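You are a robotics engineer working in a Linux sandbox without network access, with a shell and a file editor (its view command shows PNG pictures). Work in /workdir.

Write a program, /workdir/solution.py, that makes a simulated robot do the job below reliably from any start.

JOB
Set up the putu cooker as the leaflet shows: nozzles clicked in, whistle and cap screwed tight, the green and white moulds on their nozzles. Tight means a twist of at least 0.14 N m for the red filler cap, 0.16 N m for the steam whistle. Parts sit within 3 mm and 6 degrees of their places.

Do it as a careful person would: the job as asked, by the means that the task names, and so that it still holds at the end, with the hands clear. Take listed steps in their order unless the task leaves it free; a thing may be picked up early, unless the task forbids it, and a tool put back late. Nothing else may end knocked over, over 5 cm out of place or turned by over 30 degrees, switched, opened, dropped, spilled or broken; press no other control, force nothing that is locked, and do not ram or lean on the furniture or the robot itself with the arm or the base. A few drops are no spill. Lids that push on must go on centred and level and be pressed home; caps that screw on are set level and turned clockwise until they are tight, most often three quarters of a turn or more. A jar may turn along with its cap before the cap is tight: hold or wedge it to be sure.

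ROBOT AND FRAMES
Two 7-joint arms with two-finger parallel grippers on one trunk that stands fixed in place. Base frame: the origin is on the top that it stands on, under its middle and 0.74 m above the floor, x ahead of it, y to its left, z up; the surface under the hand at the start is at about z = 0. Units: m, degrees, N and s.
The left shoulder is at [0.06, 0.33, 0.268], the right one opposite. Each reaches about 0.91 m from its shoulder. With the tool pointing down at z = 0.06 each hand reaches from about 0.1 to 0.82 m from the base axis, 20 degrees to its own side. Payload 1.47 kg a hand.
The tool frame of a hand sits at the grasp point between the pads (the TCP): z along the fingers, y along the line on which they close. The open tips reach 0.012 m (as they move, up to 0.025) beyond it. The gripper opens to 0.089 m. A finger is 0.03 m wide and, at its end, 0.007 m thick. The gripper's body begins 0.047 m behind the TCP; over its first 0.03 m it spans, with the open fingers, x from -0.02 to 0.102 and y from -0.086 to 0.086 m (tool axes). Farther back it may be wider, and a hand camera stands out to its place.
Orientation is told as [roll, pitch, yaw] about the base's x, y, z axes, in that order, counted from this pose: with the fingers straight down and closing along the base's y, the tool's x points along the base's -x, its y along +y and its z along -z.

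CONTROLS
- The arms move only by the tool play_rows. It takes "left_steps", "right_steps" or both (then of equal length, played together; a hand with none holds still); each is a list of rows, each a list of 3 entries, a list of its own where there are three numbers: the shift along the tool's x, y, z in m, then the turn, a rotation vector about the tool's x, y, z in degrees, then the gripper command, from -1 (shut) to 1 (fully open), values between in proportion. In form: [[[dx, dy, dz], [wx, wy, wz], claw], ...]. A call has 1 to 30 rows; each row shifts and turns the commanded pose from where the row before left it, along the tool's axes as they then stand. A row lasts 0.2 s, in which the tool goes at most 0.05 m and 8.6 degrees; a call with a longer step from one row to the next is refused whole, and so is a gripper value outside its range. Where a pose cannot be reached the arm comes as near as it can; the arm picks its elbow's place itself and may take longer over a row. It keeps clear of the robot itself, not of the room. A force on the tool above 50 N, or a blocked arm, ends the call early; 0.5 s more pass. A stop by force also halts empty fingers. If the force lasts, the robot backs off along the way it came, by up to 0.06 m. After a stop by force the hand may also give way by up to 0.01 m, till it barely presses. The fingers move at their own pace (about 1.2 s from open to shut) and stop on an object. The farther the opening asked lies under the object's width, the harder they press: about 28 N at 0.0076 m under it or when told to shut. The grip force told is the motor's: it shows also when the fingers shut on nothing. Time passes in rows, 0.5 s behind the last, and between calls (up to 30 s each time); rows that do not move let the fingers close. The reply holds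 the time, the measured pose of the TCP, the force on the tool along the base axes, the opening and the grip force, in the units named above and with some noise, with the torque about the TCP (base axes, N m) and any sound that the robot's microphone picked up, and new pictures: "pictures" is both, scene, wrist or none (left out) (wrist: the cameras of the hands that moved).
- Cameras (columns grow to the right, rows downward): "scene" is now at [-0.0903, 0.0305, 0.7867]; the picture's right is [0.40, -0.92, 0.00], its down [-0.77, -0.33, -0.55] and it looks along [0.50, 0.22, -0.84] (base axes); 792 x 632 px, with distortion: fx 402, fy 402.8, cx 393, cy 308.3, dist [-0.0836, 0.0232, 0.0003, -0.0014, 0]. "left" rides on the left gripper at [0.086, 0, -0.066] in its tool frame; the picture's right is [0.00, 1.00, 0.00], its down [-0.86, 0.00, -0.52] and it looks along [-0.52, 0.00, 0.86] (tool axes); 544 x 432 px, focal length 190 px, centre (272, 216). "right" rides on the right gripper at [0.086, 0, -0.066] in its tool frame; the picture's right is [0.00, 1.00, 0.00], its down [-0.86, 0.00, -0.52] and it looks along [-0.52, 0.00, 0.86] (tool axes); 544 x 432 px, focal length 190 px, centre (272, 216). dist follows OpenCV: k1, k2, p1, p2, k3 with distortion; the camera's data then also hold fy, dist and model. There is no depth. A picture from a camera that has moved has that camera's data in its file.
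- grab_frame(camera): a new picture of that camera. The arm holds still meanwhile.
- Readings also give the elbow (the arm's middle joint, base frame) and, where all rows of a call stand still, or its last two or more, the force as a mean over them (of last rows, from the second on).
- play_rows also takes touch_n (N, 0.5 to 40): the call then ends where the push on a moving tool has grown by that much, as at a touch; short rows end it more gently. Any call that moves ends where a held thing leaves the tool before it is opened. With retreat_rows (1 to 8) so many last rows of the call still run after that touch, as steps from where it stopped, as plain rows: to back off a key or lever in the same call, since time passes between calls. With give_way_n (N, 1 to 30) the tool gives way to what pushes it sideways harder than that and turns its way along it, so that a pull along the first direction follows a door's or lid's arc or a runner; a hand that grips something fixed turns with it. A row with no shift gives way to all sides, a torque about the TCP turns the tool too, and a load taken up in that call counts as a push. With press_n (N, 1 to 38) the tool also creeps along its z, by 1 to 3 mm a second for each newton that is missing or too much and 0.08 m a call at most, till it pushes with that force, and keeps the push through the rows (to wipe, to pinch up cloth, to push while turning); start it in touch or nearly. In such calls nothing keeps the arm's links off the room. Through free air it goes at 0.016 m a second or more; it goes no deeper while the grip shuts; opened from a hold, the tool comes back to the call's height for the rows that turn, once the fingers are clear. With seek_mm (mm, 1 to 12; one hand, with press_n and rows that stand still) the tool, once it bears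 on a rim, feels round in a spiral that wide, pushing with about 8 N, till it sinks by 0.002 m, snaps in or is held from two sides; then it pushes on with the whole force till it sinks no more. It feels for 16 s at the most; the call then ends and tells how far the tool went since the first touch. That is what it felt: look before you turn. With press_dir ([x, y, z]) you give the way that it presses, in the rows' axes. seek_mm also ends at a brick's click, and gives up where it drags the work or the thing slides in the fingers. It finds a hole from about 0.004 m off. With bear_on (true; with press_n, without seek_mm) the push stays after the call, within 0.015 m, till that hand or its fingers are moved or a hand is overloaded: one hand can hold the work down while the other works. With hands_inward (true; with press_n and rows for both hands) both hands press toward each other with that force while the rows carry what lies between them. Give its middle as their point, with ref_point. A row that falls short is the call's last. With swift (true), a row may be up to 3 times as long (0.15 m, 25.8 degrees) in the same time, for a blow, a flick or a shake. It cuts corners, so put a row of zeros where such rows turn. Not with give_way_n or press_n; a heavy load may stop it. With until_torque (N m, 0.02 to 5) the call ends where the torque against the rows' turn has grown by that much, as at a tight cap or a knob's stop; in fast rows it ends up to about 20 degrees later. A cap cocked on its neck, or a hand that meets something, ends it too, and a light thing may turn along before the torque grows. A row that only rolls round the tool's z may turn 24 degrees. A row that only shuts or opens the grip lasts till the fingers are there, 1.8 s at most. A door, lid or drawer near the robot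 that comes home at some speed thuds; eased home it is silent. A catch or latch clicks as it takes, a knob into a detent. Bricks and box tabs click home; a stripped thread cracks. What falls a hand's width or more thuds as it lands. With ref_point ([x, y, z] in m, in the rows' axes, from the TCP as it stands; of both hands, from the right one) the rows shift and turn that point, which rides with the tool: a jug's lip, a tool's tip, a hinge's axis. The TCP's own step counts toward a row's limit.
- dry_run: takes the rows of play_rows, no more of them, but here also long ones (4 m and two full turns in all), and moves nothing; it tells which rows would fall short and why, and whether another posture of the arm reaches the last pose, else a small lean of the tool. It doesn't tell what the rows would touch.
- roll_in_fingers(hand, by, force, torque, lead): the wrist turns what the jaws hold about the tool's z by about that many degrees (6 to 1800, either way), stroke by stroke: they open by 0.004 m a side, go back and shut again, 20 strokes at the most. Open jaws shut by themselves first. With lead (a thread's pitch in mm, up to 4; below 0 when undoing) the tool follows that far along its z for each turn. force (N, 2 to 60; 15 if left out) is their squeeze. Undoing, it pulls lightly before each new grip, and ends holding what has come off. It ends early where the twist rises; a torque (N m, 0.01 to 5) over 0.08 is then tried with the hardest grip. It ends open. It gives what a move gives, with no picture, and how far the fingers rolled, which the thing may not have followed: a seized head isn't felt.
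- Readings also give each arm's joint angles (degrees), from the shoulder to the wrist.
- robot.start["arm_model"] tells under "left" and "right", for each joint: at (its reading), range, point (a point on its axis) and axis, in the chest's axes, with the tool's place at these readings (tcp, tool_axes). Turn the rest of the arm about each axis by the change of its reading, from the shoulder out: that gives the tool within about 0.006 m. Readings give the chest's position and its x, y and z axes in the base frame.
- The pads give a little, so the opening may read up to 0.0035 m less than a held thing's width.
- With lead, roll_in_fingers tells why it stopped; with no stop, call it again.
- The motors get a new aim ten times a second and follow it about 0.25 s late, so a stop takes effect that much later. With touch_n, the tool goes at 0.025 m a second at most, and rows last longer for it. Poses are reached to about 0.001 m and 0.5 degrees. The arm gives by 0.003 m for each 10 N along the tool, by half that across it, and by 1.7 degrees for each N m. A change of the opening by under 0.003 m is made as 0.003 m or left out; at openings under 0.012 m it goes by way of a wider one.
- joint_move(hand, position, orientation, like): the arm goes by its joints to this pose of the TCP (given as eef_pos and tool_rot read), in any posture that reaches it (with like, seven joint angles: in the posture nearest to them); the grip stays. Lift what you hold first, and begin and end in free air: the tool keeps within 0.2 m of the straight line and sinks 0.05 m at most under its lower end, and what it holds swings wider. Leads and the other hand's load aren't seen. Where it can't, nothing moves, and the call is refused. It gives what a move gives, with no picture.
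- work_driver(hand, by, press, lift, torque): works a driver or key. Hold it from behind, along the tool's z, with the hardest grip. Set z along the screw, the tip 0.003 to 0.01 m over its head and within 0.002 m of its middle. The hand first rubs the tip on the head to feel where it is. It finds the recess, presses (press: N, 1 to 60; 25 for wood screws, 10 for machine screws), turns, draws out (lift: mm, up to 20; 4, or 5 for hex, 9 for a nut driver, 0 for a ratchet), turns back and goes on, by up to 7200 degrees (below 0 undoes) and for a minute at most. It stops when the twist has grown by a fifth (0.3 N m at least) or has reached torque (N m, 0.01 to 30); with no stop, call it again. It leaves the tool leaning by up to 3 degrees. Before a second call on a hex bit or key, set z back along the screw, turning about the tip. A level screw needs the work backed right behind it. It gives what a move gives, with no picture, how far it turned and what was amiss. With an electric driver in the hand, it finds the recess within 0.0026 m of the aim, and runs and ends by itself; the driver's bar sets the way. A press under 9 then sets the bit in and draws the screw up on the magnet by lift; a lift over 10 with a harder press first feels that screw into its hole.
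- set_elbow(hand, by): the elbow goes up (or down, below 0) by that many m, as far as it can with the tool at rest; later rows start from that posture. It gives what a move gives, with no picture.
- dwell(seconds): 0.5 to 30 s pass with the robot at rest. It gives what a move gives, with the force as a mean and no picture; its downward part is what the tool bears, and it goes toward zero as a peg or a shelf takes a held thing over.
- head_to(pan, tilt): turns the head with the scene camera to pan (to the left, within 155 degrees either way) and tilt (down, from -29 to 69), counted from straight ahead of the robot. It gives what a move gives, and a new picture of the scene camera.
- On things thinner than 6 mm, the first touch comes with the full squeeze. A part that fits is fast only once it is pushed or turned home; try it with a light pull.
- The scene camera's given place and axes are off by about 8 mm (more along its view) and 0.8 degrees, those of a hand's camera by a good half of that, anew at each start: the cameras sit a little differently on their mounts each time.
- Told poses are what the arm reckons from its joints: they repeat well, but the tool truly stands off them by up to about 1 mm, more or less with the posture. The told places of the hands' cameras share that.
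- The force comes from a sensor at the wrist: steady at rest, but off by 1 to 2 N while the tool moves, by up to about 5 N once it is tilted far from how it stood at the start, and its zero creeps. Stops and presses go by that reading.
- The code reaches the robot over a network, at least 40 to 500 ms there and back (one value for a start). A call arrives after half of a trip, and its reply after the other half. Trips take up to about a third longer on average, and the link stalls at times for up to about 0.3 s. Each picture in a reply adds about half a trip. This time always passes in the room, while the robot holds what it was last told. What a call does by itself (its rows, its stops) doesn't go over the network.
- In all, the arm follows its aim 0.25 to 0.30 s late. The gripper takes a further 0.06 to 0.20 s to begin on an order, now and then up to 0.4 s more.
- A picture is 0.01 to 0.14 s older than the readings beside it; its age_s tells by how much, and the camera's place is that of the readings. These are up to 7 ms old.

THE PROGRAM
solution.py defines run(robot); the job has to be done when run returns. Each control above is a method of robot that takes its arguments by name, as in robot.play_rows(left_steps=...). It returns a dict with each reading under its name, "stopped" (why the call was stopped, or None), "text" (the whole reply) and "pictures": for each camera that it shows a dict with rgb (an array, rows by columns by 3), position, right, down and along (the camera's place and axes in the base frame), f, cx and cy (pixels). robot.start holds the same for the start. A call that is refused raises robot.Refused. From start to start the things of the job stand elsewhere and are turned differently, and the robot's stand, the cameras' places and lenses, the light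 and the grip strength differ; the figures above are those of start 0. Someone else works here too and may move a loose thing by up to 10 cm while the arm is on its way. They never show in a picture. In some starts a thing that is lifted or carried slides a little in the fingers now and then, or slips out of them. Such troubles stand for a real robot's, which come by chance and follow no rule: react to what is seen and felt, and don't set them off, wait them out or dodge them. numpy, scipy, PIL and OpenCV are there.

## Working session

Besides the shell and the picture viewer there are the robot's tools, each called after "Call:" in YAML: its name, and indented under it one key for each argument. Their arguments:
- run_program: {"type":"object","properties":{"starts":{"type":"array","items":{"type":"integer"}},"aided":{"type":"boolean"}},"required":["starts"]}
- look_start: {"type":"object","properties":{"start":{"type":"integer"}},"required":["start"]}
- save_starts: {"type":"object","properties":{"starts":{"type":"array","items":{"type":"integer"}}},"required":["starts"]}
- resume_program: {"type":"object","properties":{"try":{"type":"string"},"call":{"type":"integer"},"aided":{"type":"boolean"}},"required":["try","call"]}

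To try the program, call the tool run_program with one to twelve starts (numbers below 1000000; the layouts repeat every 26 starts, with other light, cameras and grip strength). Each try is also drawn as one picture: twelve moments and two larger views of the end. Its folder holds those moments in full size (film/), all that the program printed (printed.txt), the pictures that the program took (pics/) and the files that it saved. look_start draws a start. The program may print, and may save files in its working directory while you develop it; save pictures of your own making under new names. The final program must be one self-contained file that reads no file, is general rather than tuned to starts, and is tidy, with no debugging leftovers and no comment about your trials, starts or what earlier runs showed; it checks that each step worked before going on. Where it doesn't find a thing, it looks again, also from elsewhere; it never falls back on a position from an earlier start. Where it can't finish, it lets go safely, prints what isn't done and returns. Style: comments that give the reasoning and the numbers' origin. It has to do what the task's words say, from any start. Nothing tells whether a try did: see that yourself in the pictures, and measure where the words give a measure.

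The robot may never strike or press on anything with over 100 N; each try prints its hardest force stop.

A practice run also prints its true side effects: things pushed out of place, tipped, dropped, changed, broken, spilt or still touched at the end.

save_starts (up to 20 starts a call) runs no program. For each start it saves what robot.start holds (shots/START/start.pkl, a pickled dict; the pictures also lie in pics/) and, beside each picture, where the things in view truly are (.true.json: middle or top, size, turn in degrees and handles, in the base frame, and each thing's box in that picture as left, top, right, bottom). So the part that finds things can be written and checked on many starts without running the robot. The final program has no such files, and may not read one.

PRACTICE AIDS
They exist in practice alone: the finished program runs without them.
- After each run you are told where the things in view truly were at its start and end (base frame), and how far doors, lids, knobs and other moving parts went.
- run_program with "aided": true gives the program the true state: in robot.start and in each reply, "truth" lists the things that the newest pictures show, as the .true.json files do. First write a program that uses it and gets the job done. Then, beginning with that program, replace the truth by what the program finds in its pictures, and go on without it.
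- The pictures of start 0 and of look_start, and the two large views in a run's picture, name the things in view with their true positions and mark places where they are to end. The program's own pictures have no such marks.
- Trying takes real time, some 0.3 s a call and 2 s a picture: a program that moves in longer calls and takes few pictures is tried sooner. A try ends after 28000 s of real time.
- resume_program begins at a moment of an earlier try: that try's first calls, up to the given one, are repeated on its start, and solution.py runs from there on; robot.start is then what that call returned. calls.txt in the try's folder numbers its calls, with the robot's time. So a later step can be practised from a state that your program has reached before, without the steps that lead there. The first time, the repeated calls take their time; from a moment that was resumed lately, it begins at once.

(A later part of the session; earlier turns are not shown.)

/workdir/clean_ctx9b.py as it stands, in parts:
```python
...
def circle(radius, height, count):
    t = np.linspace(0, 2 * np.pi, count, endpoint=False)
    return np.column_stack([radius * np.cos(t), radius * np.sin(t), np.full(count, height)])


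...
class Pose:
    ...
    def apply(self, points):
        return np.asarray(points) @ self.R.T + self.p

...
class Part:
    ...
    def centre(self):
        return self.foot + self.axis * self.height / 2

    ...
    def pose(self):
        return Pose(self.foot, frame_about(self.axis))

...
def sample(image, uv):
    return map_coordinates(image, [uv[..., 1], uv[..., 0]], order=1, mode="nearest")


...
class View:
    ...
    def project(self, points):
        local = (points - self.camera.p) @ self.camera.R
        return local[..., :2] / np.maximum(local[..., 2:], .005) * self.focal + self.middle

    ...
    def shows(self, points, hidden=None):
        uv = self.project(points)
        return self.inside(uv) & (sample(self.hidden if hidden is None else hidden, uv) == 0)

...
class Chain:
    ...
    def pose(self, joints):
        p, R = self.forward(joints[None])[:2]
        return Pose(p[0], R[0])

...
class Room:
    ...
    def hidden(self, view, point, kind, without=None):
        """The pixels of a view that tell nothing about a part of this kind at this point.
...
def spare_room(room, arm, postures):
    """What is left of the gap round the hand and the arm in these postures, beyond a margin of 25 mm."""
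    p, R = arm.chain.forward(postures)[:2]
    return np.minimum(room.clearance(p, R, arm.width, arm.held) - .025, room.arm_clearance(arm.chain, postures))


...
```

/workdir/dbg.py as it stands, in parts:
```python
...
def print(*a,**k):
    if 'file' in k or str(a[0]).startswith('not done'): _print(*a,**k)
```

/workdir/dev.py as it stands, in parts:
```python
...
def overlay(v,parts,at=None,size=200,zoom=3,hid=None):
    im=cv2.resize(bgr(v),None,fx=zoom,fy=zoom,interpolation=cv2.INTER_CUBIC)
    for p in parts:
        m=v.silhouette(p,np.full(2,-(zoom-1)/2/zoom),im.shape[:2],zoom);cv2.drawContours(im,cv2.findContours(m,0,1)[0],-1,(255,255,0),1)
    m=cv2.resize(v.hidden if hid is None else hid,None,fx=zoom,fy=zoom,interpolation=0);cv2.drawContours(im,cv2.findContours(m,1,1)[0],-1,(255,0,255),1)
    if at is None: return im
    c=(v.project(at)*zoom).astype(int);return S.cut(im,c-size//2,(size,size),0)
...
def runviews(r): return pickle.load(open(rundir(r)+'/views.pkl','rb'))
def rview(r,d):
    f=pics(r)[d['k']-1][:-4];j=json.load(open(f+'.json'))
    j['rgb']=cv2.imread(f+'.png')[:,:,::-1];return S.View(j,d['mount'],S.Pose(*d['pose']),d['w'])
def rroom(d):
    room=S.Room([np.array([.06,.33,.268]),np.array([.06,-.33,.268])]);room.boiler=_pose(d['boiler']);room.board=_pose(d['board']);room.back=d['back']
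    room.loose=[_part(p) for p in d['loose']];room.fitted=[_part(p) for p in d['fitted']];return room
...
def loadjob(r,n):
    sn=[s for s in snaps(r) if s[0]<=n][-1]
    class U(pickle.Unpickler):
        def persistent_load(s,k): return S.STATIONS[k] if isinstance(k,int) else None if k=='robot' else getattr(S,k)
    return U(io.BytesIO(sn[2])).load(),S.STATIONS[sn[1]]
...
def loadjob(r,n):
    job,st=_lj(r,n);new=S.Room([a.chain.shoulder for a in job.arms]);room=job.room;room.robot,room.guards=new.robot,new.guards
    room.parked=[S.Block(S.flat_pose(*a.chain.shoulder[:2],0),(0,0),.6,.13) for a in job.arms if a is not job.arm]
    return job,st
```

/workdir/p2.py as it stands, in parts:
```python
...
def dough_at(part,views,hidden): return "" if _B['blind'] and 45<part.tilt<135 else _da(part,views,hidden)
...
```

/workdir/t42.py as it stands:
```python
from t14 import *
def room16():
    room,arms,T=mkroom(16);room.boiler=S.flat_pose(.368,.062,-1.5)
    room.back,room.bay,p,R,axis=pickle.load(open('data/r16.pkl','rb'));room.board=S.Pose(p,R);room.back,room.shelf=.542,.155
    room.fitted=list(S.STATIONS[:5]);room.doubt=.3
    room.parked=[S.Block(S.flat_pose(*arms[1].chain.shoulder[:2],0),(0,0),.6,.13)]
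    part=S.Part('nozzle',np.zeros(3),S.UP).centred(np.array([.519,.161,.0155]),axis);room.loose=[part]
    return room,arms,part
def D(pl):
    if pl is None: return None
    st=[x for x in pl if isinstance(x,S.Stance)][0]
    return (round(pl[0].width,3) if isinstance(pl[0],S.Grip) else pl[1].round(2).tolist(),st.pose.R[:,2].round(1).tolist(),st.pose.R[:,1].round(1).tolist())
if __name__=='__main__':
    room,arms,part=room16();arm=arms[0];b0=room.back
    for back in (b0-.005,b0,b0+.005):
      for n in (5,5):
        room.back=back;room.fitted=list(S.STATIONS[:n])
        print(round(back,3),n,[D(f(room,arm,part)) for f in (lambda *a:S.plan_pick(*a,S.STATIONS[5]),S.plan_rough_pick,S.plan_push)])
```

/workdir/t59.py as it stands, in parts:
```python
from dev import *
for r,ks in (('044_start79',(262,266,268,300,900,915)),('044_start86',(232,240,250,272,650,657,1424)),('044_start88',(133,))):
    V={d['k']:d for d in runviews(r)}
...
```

```bash
cd /workdir && cat > t60.py <<'EOF'
from t42 import *
r='044_start79';V={d['k']:d for d in runviews(r)};ds=[V[k] for k in (266,267,268)];room=rroom(ds[0]);views=[rview(r,d) for d in ds]
part=[p for p in room.loose if p.centre[2]>.1][0];hid=[room.hidden(v,part.centre,'mould',part) for v in views]
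disc=part.pose.apply(np.vstack([S.circle(q,part.height,12) for q in (.003,.006,.009)]))
print([v.shows(disc,h).mean() for v,h in zip(views,hid)],repr(S.dough_at(part,views,hid)),[S.sample(v.green,v.project(disc)).mean() for v in views])
cv2.imwrite('m.png',np.hstack([overlay(v,[part],part.centre,400,3,h) for v,h in zip(views,hid)]))
job,st=loadjob('044_start86',4990);room=job.room
for a in job.arms: print(a.hand,a is job.arm,a.pose.p,a.joints,a.width,S.spare_room(room,a,a.joints[None]))
print(room.back,room.shelf)
job,st=loadjob(r,420);room=job.room;print(room.back,room.shelf,[(p.centre,p.axis) for p in room.loose if p.kind=='nozzle'])
EOF
python3 t60.py; grep "no free way" runs/044_start86/log.txt | head -2
```

```text
[np.float64(0.7777777777777778), np.float64(0.75), np.float64(0.0)] '' [np.float32(1.0), np.float32(1.0), np.float32(1.0)]
left False [-0.017   0.7648  0.3538] [-97.3  -6.9  -2.5 103.8  -0.3  83.3   0.2] 0.0 [-0.173]
right True [-0.0259 -0.1601  0.2587] [ 116.1  -61.6    0.2  155.8    0.5   85.8 -123.7] 0.0887 [0.005]
0.3968927539428699 0.6048832248814384
0.5383964782050836 0.13624510033182585 [(array([0.5646, 0.2755, 0.0157]), array([-0.8447,  0.0898, -0.5276]))]
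[4990 p1425 8787s] SETBACK  w 0.0887 white mould there is no free way for the arm @ ['pick_up', '_find', 'find', 'search', 'use', 'park', 'travel', 'plan_travel']
[4990 p1425 8787s] SETBACK  w 0.0887 white mould there is no free way for the arm @ ['pick_up', '_find', 'find', 'search', 'use', 'park', 'travel', 'plan_travel']
```

View /workdir/m.png

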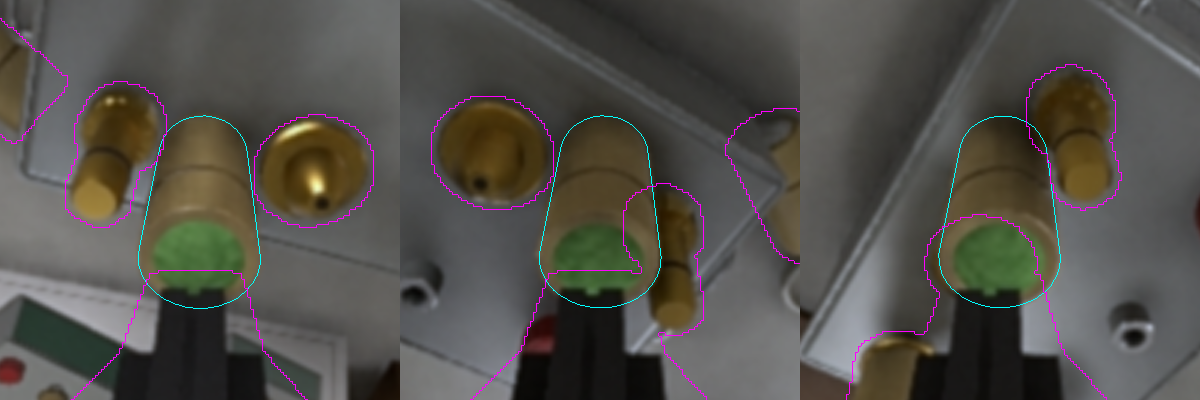

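```bash
cd /workdir && ls && cmp solution.py clean_ctx9b.py && echo same; wc -l src/*.py solution.py
```

```text
build.py
clean_ctx6.py
clean_ctx7.py
clean_ctx9.py
clean_ctx9b.py
col.py
data
dbg.py
dev.py
e1.py
e10.py
e2.py
e3.py
e4.py
e5.py
e6.py
e7.py
e8.py
e9.py
ed.py
geo1.py
geo2.py
geo3.py
inj.py
lib0.py
lint.py
m.png
m1.png
m2.png
mont.py
o1.txt
o2.txt
p.py
p2.py
pics
resume.py
runs
shots
sm.py
solution.py
src
src_ctx8_bak
start0
t1.py
t10.py
t11.py
t12.py
t13.py
t14.py
t15.py
t16.py
t17.py
t18.py
t19.py
t2.py
t20.py
t21.py
t22.py
t23.py
t24.py
t25.py
t26.py
t27.py
t28.py
t29.py
t3.py
t30.py
t31.py
t32.py
t33.py
t34.py
t35.py
t36.py
t37.py
t38.py
t39.py
t4.py
t40.py
t41.py
t42.py
t43.py
t44.py
t45.py
t46.py
t47.py
t48.py
t49.py
t5.py
t50.py
t51.py
t52.py
t53.py
t54.py
t55.py
t56.py
t57.py
t58.py
t59.py
t6.py
t60.py
t7.py
t8.py
t9.py
v
x1.py
x2.py
x3.py
x4.py
x5.py
same
   247 src/a_head.py
   356 src/b_vision.py
   161 src/c_boiler.py
   174 src/e_arm.py
   290 src/f_room.py
   172 src/g_survey.py
   344 src/h_plan.py
   499 src/i_job.py
  2237 solution.py
  4480 total
```

```bash
cd /workdir && cat src/i_job.py
```

```text
# ---------------------------------------------------------------- the job

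LEAD_MM = {"cap": 3., "whistle": 1.4}       # how far each sinks in a turn
TORQUE = .25        # N m: half as much again as the 0.16 that the job asks for
# The push that sets a part on. A nozzle's stem is tight in its socket; the boiler slides at 5 to 10 N sideways.
PUSH = {"cap": 5, "whistle": 5, "nozzle": 15, "mould": 5}
# Where to try a part that meets the rim, in steps of about its play: twice by sight, then beside
# that. The pads fix its place across the jaws, so most of the tries lie along them.
PECKS = [np.zeros(2)] + sorted(lattice(range(-4, 5), range(-1, 2)), key=lambda step: math.hypot(step[0], 2.2 * step[1]))
PLAY = {"cap": .0012, "whistle": .001, "nozzle": .0015, "mould": .003}


class Job:
    """The state of the work, and its steps."""

    def __init__(self, robot):
        self.arms = [Arm(robot, hand) for hand in ("left", "right")]
        self.room = Room([arm.chain.shoulder for arm in self.arms])
        self.arm = None                 # the arm at work
        self.grip = self.taken = None   # how it holds its part, and the stance in which it took it
        self.lost = None                # a part that has left the fingers, as it was last held
        self.missed = []                # the parts that it has tried to take since it last took one
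        self.fast = []                  # the stations whose part has been tightened or pressed home
        self.slid = False               # whether the boiler has been slid aside
        # The head looks at the middle of the work. Till the shelves are seen, keep to 0.15 beyond that.
        head = robot.start["pictures"]["scene"]
        eye, along = np.array(head["position"]), np.array(head["along"])
        self.middle = self.last_seen = eye - along * eye[2] / along[2]
        self.room.back = self.middle[0] + .15

    def look(self, *where, **how):
        return look(self.room, self.arm, *where, **how)

    def use(self, *points):
        """Work with the arm that reaches all of these points best; the other one gets out of its way.

        An arm works at ease up to 0.6 from its shoulder and from 0.3 beyond the other's; then
        there is no cause to change.
        """
        def strain(pair):
            own, other = ([math.dist(p[:2], arm.chain.shoulder[:2]) for p in points] for arm in pair)
            return max(0, max(own) - .6, 2 * (.3 - min(other))) - .03 * (pair[0] is self.arm)

        arm, idle = min(self.arms, self.arms[::-1], key=strain)
        if arm is not self.arm:
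            park(self.room, idle)
            self.arm = arm
        if self.room.boiler and not arm.calibrated:
            self.calibrate()

    # ------------------------------------------------------------ finding things

    def calibrate(self):
        """Calibrate the hand camera on the boiler. False if that can't be seen where it was thought to be."""
        views = self.look(self.room.boiler.p + .1 * UP, .16, 5)
        found = calibrate(views, self.room.boiler, self.room.fitted) if len(views) >= 3 else None
        if found:
            (self.arm.mount, self.room.boiler), self.arm.calibrated = found, True
        return bool(found)

    def overview(self, offsets):
        """Views from 0.45 away of places along the top; each takes in about 0.4 to all sides."""
        return [view for dy in offsets for view in self.look(self.middle + [0, dy, 0], .45, 2)]

    def find_boiler(self, views=()):
        """Find the boiler wherever it is."""
        before = self.room.boiler
        for offsets in ((), (0,), (.3, -.3)):
            views = [*views, *self.overview(offsets)]
            for self.room.boiler in boiler_guesses(views, self.room.fitted)[:2]:
                if self.calibrate():
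                    return
            self.room.boiler = before
        raise Setback("the boiler isn't to be seen")

    def survey(self):
        """Find the boiler, the shelves, the board, the tray and, roughly, the parts."""
        room = self.room
        self.use(self.middle)
        views = self.overview((.22, -.22))
        room.board = find_board(views, self.middle, .45, range(0, 180, 3))
        if room.board:
            room.back, room.shelf = find_shelf(views, room.board) or (room.back, None)
        self.find_boiler(views)
        for view in views:
            view.mount(self.arm.mount)
        notice(room, views, self.middle, np.array([.3, .6]))
        room.tray = find_tray(room.loose)
        if room.board:
            views = self.look(room.board.p, .28, 4)
            room.board = find_board(views, room.board.p, .02, room.board.yaw + np.arange(-4, 4.1, .5)) or room.board
            notice(room, views, room.board.p, .22)
        return True

    def track(self, views):
        """Bring the boiler's pose up to date from these views, or else seek it. False if it had to be sought."""
        pose = track_boiler(views, self.room.boiler, self.room.fitted, self.arm.held)
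        if pose:
            self.room.boiler = pose
        elif not self.calibrate():
            self.find_boiler()
        return bool(pose)

    def search(self, wanted):
        """Look over the top, first where a part was last seen, till the test wanted() holds."""
        room = self.room
        places = lattice([room.back - .14, room.back - .40], room.boiler.p[1] + np.linspace(-.6, .6, 5), [0])
        places = sorted(places, key=lambda place: np.linalg.norm(place - self.last_seen))
        for place in [self.last_seen * [1, 1, 0]] + places:
            self.use(place)
            notice(room, self.look(place + room.ground(place) * UP, .28, 4), place, .2)
            if wanted():
                return
        raise Setback("it isn't to be seen anywhere on the top")

    def find(self, station):
        """A loose part for the station, or a lying mould that may be one, just seen from close by; and those views."""
        room, unseen = self.room, []

        def candidates():
            return [part for part in room.loose
                    if part.kind == station.kind and part.dough in (station.dough, "") and part not in unseen]

        def trouble(part):
            """First any that is in the way on the lid; then those that are surely right, stand up, and are near."""
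            return (3 * (part.centre[2] < LID_Z) + 2 * (part.dough != station.dough) + .4 * (part.tilt > 60)
                    + math.dist(part.foot, room.boiler.p) + room.doubt * room.dice.random() / 2)

        if self.lost:
            # Even if there is another one to go on with, this one may lie in the way.
            count, self.last_seen, self.lost = len(candidates()), self.lost.centre, None
            self.search(lambda: len(candidates()) > count)
        for _ in range(4):
            if not candidates():
                self.search(candidates)
            part = min(candidates(), key=trouble)
            self.use(part.foot, station.moved(room.boiler).foot)
            self.last_seen = part.centre
            views = self.look(part.centre, .2 if part.kind == "mould" else .16, 3, 30)
            if part.kind == "mould" and part.tilt > 45:
                # Only its ends tell which is the top, and which dough it holds.
                views += [view for end in (-1, 1) for view in self.look(part.centre, .2, 1, face=end * part.axis)]
            seen = [other for other in notice(room, views, part.centre, .13)
                    if other in candidates() and (other.dough == station.dough or other.tilt > 45)]
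            nearest = min(seen, key=lambda other: math.dist(other.centre, part.centre), default=None)
            if nearest and math.dist(nearest.centre, part.centre) < .03:
                return nearest, views
            unseen.append(part)
        raise Setback("it doesn't stay in sight")

    # ------------------------------------------------------------ taking and putting down

    def pick_up(self, station):
        """Take a part for the station.

        One that is hard to get at, was missed twice or doesn't show its dough is brought into the open first.
        """
        part, views = self.find(station)
        room, arm = self.room, self.arm
        misses = sum(map(part.same, self.missed)) % 4
        self.missed.append(part)
        plan = ((misses < 2 and part.dough == station.dough and plan_pick(room, arm, part, station))
                or (misses < 3 and plan_rough_pick(room, arm, part)))
        if not plan:
            return self.push_clear(part)
        grip, stance = plan
        self.come_over(stance, grip.width + SPARE)
        # The last look comes as late as can be: someone may have moved the part meanwhile.
        view = arm.view()
        fit, score, _ = refit(room, part, views + [view])
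        still_there = agreement(fit, view, room.hidden(view, fit.centre, fit.kind, fit))
        if score < .4 or (still_there is not None and still_there < .4):
            raise Setback("it is no longer where it was")
        pose = aligned(stance.pose, grip.held, fit)
        self.go_in(pose)
        arm.grip(0)
        if not (.01 if grip.rough else grip.width - .003) < arm.width < grip.width + .003:
            self.let_go(grip.width, -RUN_UP * pose.R[:, 2])
            raise Setback("the fingers didn't close on it as they should")
        self.grip, self.taken = replace(grip, width=arm.width) if grip.rough else grip, Stance(pose, arm.joints)
        arm.held, arm.heard, self.missed = grip.held, "", []
        room.forget(part)
        self.carry(arm.aim.shifted(-RUN_UP * pose.R[:, 2] if grip.rough else .05 * UP), .01)

    def push_clear(self, part):
        """Push a part out of a place where the fingers can't get round it, with too little force to move the boiler."""
        room, arm = self.room, self.arm
        plan = plan_push(room, arm, part)
        if not plan:
            return self.slide_boiler(part)
        stance, way = plan
        self.come_over(stance, SPARE)
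        self.go_in(stance.pose)
        arm.shift(way, .005, touch_n=4)
        room.forget(part)
        room.loose.append(part.centred(np.append((arm.pose.p + .02 * unit(way))[:2], part.centre[2]), part.axis))
        arm.shift(-RUN_UP * stance.pose.R[:, 2], .015)

    def slide_boiler(self, part):
        """As the last resort, and only once, make room round a part by sliding the boiler aside."""
        room, arm = self.room, self.arm
        plan = room.doubt and not self.slid and plan_slide(room, arm, part)
        if not plan:
            raise Setback("there is no way to get at it")
        stance, way = plan
        self.come_over(stance, SLIDE_OPENING)
        self.go_in(stance.pose)
        arm.shift((SLIDE_GAP + SLIDE) * way, .003, touch_n=15)
        room.boiler = room.boiler.shifted(max((arm.pose.p - stance.pose.p) @ way - SLIDE_GAP, 0) * way)
        self.slid, self.missed = True, []
        arm.shift(-SLIDE_GAP * way)
        arm.shift(-RUN_UP * stance.pose.R[:, 2], .015)
        self.track(self.look(room.boiler.p + .1 * UP, .2, 2))

    def come_over(self, stance, opening):
        """Bring the fingers to where they can go straight in."""
        self.arm.grip(opening)
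        travel(self.room, self.arm, stance.posture(self.arm.chain, -RUN_UP * stance.pose.R[:, 2]))

    def go_in(self, pose):
        """Go to a pose round a part, feeling for anything in the way."""
        arm = self.arm
        start = pose.shifted(-RUN_UP * pose.R[:, 2])
        # The force reads 1 to 2 N off in motion; a stop from that doesn't come twice.
        if not (arm.line(start) and (arm.line(pose, .005, touch_n=3) or arm.line(pose, .002, touch_n=4))):
            arm.line(start)
            raise Setback("the fingers met something")

    def let_go(self, width, way=RISE * UP):
        self.arm.grip(width + SPARE)
        self.arm.held = None
        self.arm.shift(way, .015)

    def holding(self):
        """Whether the part is still between the fingers. If they hold it by another place, it has to be put down."""
        arm = self.arm
        if arm.held and (abs(arm.width - self.grip.width) > .004 or "left the tool" in (arm.stopped or "")):
            arm.settle()
            if arm.width < .002:
                self.lost, arm.held = arm.held.moved(arm.pose), None
            else:
                self.grip = replace(self.grip, width=arm.width, rough=True)
        return bool(arm.held)

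    def carry(self, target, step, **options):
        """Go straight with the part in hand. False if the move was stopped."""
        arrived = self.arm.line(target, step, **options)
        if not self.holding():
            raise Setback("it slipped out of the fingers")
        return arrived

    def deliver(self, station, by_sight=True):
        """Take the part in hand to its station, or put it down where it can be taken better."""
        room, arm = self.room, self.arm
        if self.grip.rough:
            return self.lay_aside()
        grip = replace(self.grip, held=arm.held)
        cost, fitting, relay = plan_places(room, arm, [grip], arm.held.moved(arm.pose), station)
        if not np.isfinite(cost[0]):
            return self.lay_aside()
        if cost[0] < fitting.least[0]:
            return self.put_down(relay.stance(0))
        height = RIM_Z[station.kind] + .03 - REST_Z[station.kind]
        travel(room, arm, fitting.stance(0).posture(arm.chain, height * UP))
        if self.sight() or not by_sight:
            return self.set_on(station)
        self.track(self.look(room.boiler.p + .1 * UP, .2, 2))
        return self.deliver(station, by_sight=False)

    def lay_aside(self):
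        """Put down what is in the hand as it lay when it was taken."""
        if self.holding():
            self.put_down(plan_rough_place(self.room, self.arm, self.grip, self.taken))
        return True

    def put_down(self, stance):
        arm = self.arm
        travel(self.room, arm, stance.posture(arm.chain, RISE * UP))
        for force in (3, 5):    # a touch that comes early may have been a false one
            if arm.pose.p[2] > stance.pose.p[2] + .004:
                self.carry(stance.pose.shifted(-.008 * UP), .003, touch_n=force)
        part = arm.held.moved(arm.pose)
        self.let_go(self.grip.width)
        self.room.loose.append(part)

    # ------------------------------------------------------------ fitting

    def sight(self, foot_z=None):
        """Measure the part in the hand and the boiler in one picture, so that the camera's errors cancel.

        One view tells little about the part's height, so that is taken from a touch if there was
        one. False if the boiler's marks don't show where they were.
        """
        arm = self.arm
        view, part = arm.view(), arm.held.moved(arm.pose)
        hidden = self.room.hidden(view, part.centre, part.kind)
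        fit = fit_held(part.at_height(foot_z or part.foot[2]), view, hidden, height_known=bool(foot_z))
        arm.held = fit.moved(arm.pose.inverse())
        return self.confirm_boiler(view)

    def confirm_boiler(self, view):
        """Refine the boiler's pose from a view in which the hand hides much of it. False if it isn't borne out."""
        pose, counts = fit_boiler([view], self.room.boiler, self.room.fitted, self.arm.held)
        near = len(counts) >= 2 and sum(counts) >= 50 and math.dist(pose.p, self.room.boiler.p) < .003
        if near:
            self.room.boiler = pose
        return near

    def foot_z(self):
        return self.arm.held.moved(self.arm.pose).foot[2]

    def set_on(self, station):
        """Lower the part onto its station; where it meets the rim, lift it and try beside.

        It is on once it is half way down from the rim. It may have slid down in the fingers, so it
        also counts if it gets most of that way beyond where an earlier try ended.
        """
        room, arm, kind = self.room, self.arm, station.kind
        rim, rest = RIM_Z[kind], REST_Z[kind]
        enough = (rim + rest) / 2
        for count, peck in enumerate(PECKS):
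            part = station.at_height(rest).moved(room.boiler)
            home = aligned(arm.aim, arm.held, part).shifted(level_axes(arm.aim)[:, :2] @ peck * PLAY[kind])
            if self.grip.rough or room.clearance(home.p[None], home.R[None], arm.width, without=part)[0] < 0:
                self.carry(arm.aim.shifted(.03 * UP), .01)
                raise Setback("as it now sits in the fingers, the hand has no room")
            self.carry(home.shifted((max(self.foot_z(), rim + .006) - rest) * UP), .003)
            if self.carry(home.shifted(-.006 * UP), .004, touch_n=3):
                break       # it has met nothing, so it must have turned in the fingers
            if self.foot_z() > rest + .001:
                self.carry(home.shifted(-.006 * UP), .001, touch_n=PUSH[kind])
            if self.foot_z() < enough:
                room.fitted.append(station.at_height(rest))
                return self.let_go(self.grip.width)
            if count == 0:
                self.sight(rim if abs(self.foot_z() - rim) < .003 else None)
            enough = max(enough, min(self.foot_z(), rim + .008) - .7 * (rim - rest))
            # High enough to come free even if it has slid, and is in after all.
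            self.carry(arm.aim.shifted((rim - rest) * UP), .004)
        else:
            if kind == "cap":
                # Its outline doesn't tell which way up it is, and it may have turned over in a fall.
                arm.held = arm.held.centred(arm.held.centre, -arm.held.axis)
        self.carry(arm.aim.shifted(.03 * UP), .01)
        self.grip = replace(self.grip, rough=True)
        raise Setback("it doesn't go onto its station")

    def inspect(self, station):
        """The height of the part on a station. If it is not there, or stands askew, it counts as loose again."""
        room = self.room
        believed = next(part for part in room.fitted if part.same(station))
        self.use(station.moved(room.boiler).foot)
        views = self.look(believed.moved(room.boiler).centre, .17, 2, 30)
        if not self.track(views):
            raise Setback("the boiler didn't show where it was")
        part = believed.moved(room.boiler)
        hidden = [room.hidden(view, part.centre, part.kind, part) for view in views]
        fit = fit_part(part, views, hidden, slack=(.002, .002, .02, 0, 0, 0))
        dough = dough_at(fit, views, hidden) if part.kind == "mould" else ""
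        room.fitted.remove(believed)
        stands = (support(fit, views, hidden)[0] > .4 and math.dist(fit.foot[:2], part.foot[:2]) < .004
                  and dough in (part.dough, ""))
        if not (stands or station in self.fast):
            self.last_seen = part.centre
            room.loose.append(replace(part, dough=dough))
            raise Setback("it doesn't stand on its station")
        room.fitted.append(station.at_height(fit.foot[2]) if stands else believed)
        if not stands:
            self.fast.remove(station)
            raise Setback("it doesn't show on its station")
        return fit.foot[2]

    def screw_down(self, station, height):
        """Turn the cap or the whistle clockwise till it is tight, in strokes for which the hand has room.

        Binding can end a stroke too, so a stop counts only if a new grip can't turn it on by more
        than the give of the pads and the wrist, which is some 25 degrees.
        """
        room, arm, kind, grip = self.room, self.arm, station.kind, FASTENING[station.kind]
        stance = plan_strokes(room, arm, grip, station.at_height(height).moved(room.boiler))
        self.come_over(stance, grip.width + SPARE)
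        self.confirm_boiler(arm.view())
        start = aligned(stance.pose, grip.held, station.at_height(height).moved(room.boiler))
        self.go_in(start)
        stops = 0
        # The whistle, with the finer thread, takes a little over three turns.
        for _ in range(5 * 360 // STROKE):
            rolled, twisted = arm.roll(by=STROKE, force=30, torque=TORQUE, lead=LEAD_MM[kind])
            stops = twisted * (1 + stops * (rolled < 35))
            if stops == 2 or (arm.stopped and not twisted):
                break
            height = max(height - LEAD_MM[kind] / 1000 * rolled / 360, SEAT_Z[kind])
            arm.line(aligned(start, grip.held, station.at_height(height).moved(room.boiler)))
        why = arm.stopped
        self.let_go(grip.width, RUN_UP * UP)
        room.fitted[-1] = station.at_height(height)
        if stops < 2:
            raise Setback(f"it didn't get tight ({why})")
        self.fast.append(station)

    def press_home(self, station, height):
        """Press a nozzle harder and harder till it clicks, with the fingertips flat on its flange.

        That also sets it level; between the pads it would follow any side load and end askew.
        """
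        room, arm, grip = self.room, self.arm, FASTENING["nozzle"]
        options = Options(room, arm, [grip], [station.moved(room.boiler)], True)
        if not np.isfinite(options.least[0]):
            raise Setback("there is no way to press it")
        self.come_over(options.stance(0), grip.width)
        self.confirm_boiler(arm.view())
        home = aligned(options.stance(0).pose, grip.held, station.moved(room.boiler))
        self.go_in(home.shifted((height + .004 - SEAT_Z["nozzle"]) * UP))
        # The push grows by 3 to 6 N for each mm that the aim lies too deep; a push fit takes up to about 35 N.
        for force, depth in ((20, .007), (30, .007), (39, .02)):
            arm.line(home.shifted(-depth * UP), .001, touch_n=force)
            # Until it clicks it stands 3 mm higher or more; a click that was heard allows for more doubt.
            proud = grip.held.moved(arm.pose).foot[2] - SEAT_Z["nozzle"]
            clicked = "snap" in arm.heard and proud < .003
            if clicked:
                break
        # The push can spread the fingers and wedge the flange between them, so they open before they rise.
        arm.line(arm.pose.shifted(.001 * UP))
        self.let_go(grip.width, RUN_UP * UP)
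        if not (clicked or abs(proud) < .002):
            raise Setback("it didn't click home")
        room.fitted[-1] = station
        self.fast.append(station)

    def advance(self, station):
        """Take the next step for a station. True once its part is seen to be home."""
        if self.holding():
            self.deliver(station)
        elif not any(part.same(station) for part in self.room.fitted):
            self.pick_up(station)
        else:
            height = self.inspect(station)
            if height < station.foot[2] + .002 and (station in self.fast or station.kind == "mould"):
                self.room.fitted[-1] = station
                return True
            self.fast = [other for other in self.fast if other is not station]
            if station.kind in LEAD_MM:
                self.screw_down(station, height)
            elif station.kind == "nozzle":
                self.press_home(station, height)
            else:
                self.room.loose.append(self.room.fitted.pop().moved(self.room.boiler))
        return False

    def withdraw(self):
        park(self.room, self.arm or self.arms[0])
        return True

    def persist(self, what, step, patience):
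        """Repeat a step till it returns True, a little differently after each setback; patience limits those.

        A refused call, or a fit that breaks down on an odd picture, is a setback like any other.
        After every fourth one the camera is calibrated anew.
        """
        self.room.doubt = setbacks = 0
        for _ in range(3 * patience):
            try:
                if step():
                    return True
            except (Setback, self.arms[0].robot.Refused, ValueError, cv2.error) as setback:
                print(f"{what}: {setback}")
                setbacks += 1
                self.room.doubt = min(.3 * setbacks, 1.5)
                if setbacks == patience:
                    break
                if setbacks % 4 == 0 and self.arm:
                    self.arm.calibrated = False
        return False

    def install(self, station):
        """Work at a station till its part is home. That takes four steps if all goes well."""
        for _ in range(2):
            if self.persist(station.name, lambda: self.advance(station), 9):
                return True
            self.persist("laying it aside", self.lay_aside, 3)
        return False


def run(robot):
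    job, done = Job(robot), dict.fromkeys(STATIONS, False)
    nozzles, moulds = STATIONS[2:6], STATIONS[6:]
    if job.persist("looking round", job.survey, 3):
        # A part that can't be had at first may be easier to get at once the others are out of the way.
        for station in 2 * STATIONS[:6]:
            done[station] = done[station] or job.install(station)
        # The moulds only stand on their nozzles, so a second round makes sure that they still do.
        for nozzle, mould in 2 * list(zip(nozzles, moulds)):
            done[mould] = done[nozzle] and job.install(mould)
    job.persist("withdrawing", job.withdraw, 3)
    for station in STATIONS:
        if not done[station]:
            print(f"not done: the {station.name} at {station.foot[:2]} from the boiler's middle")
```

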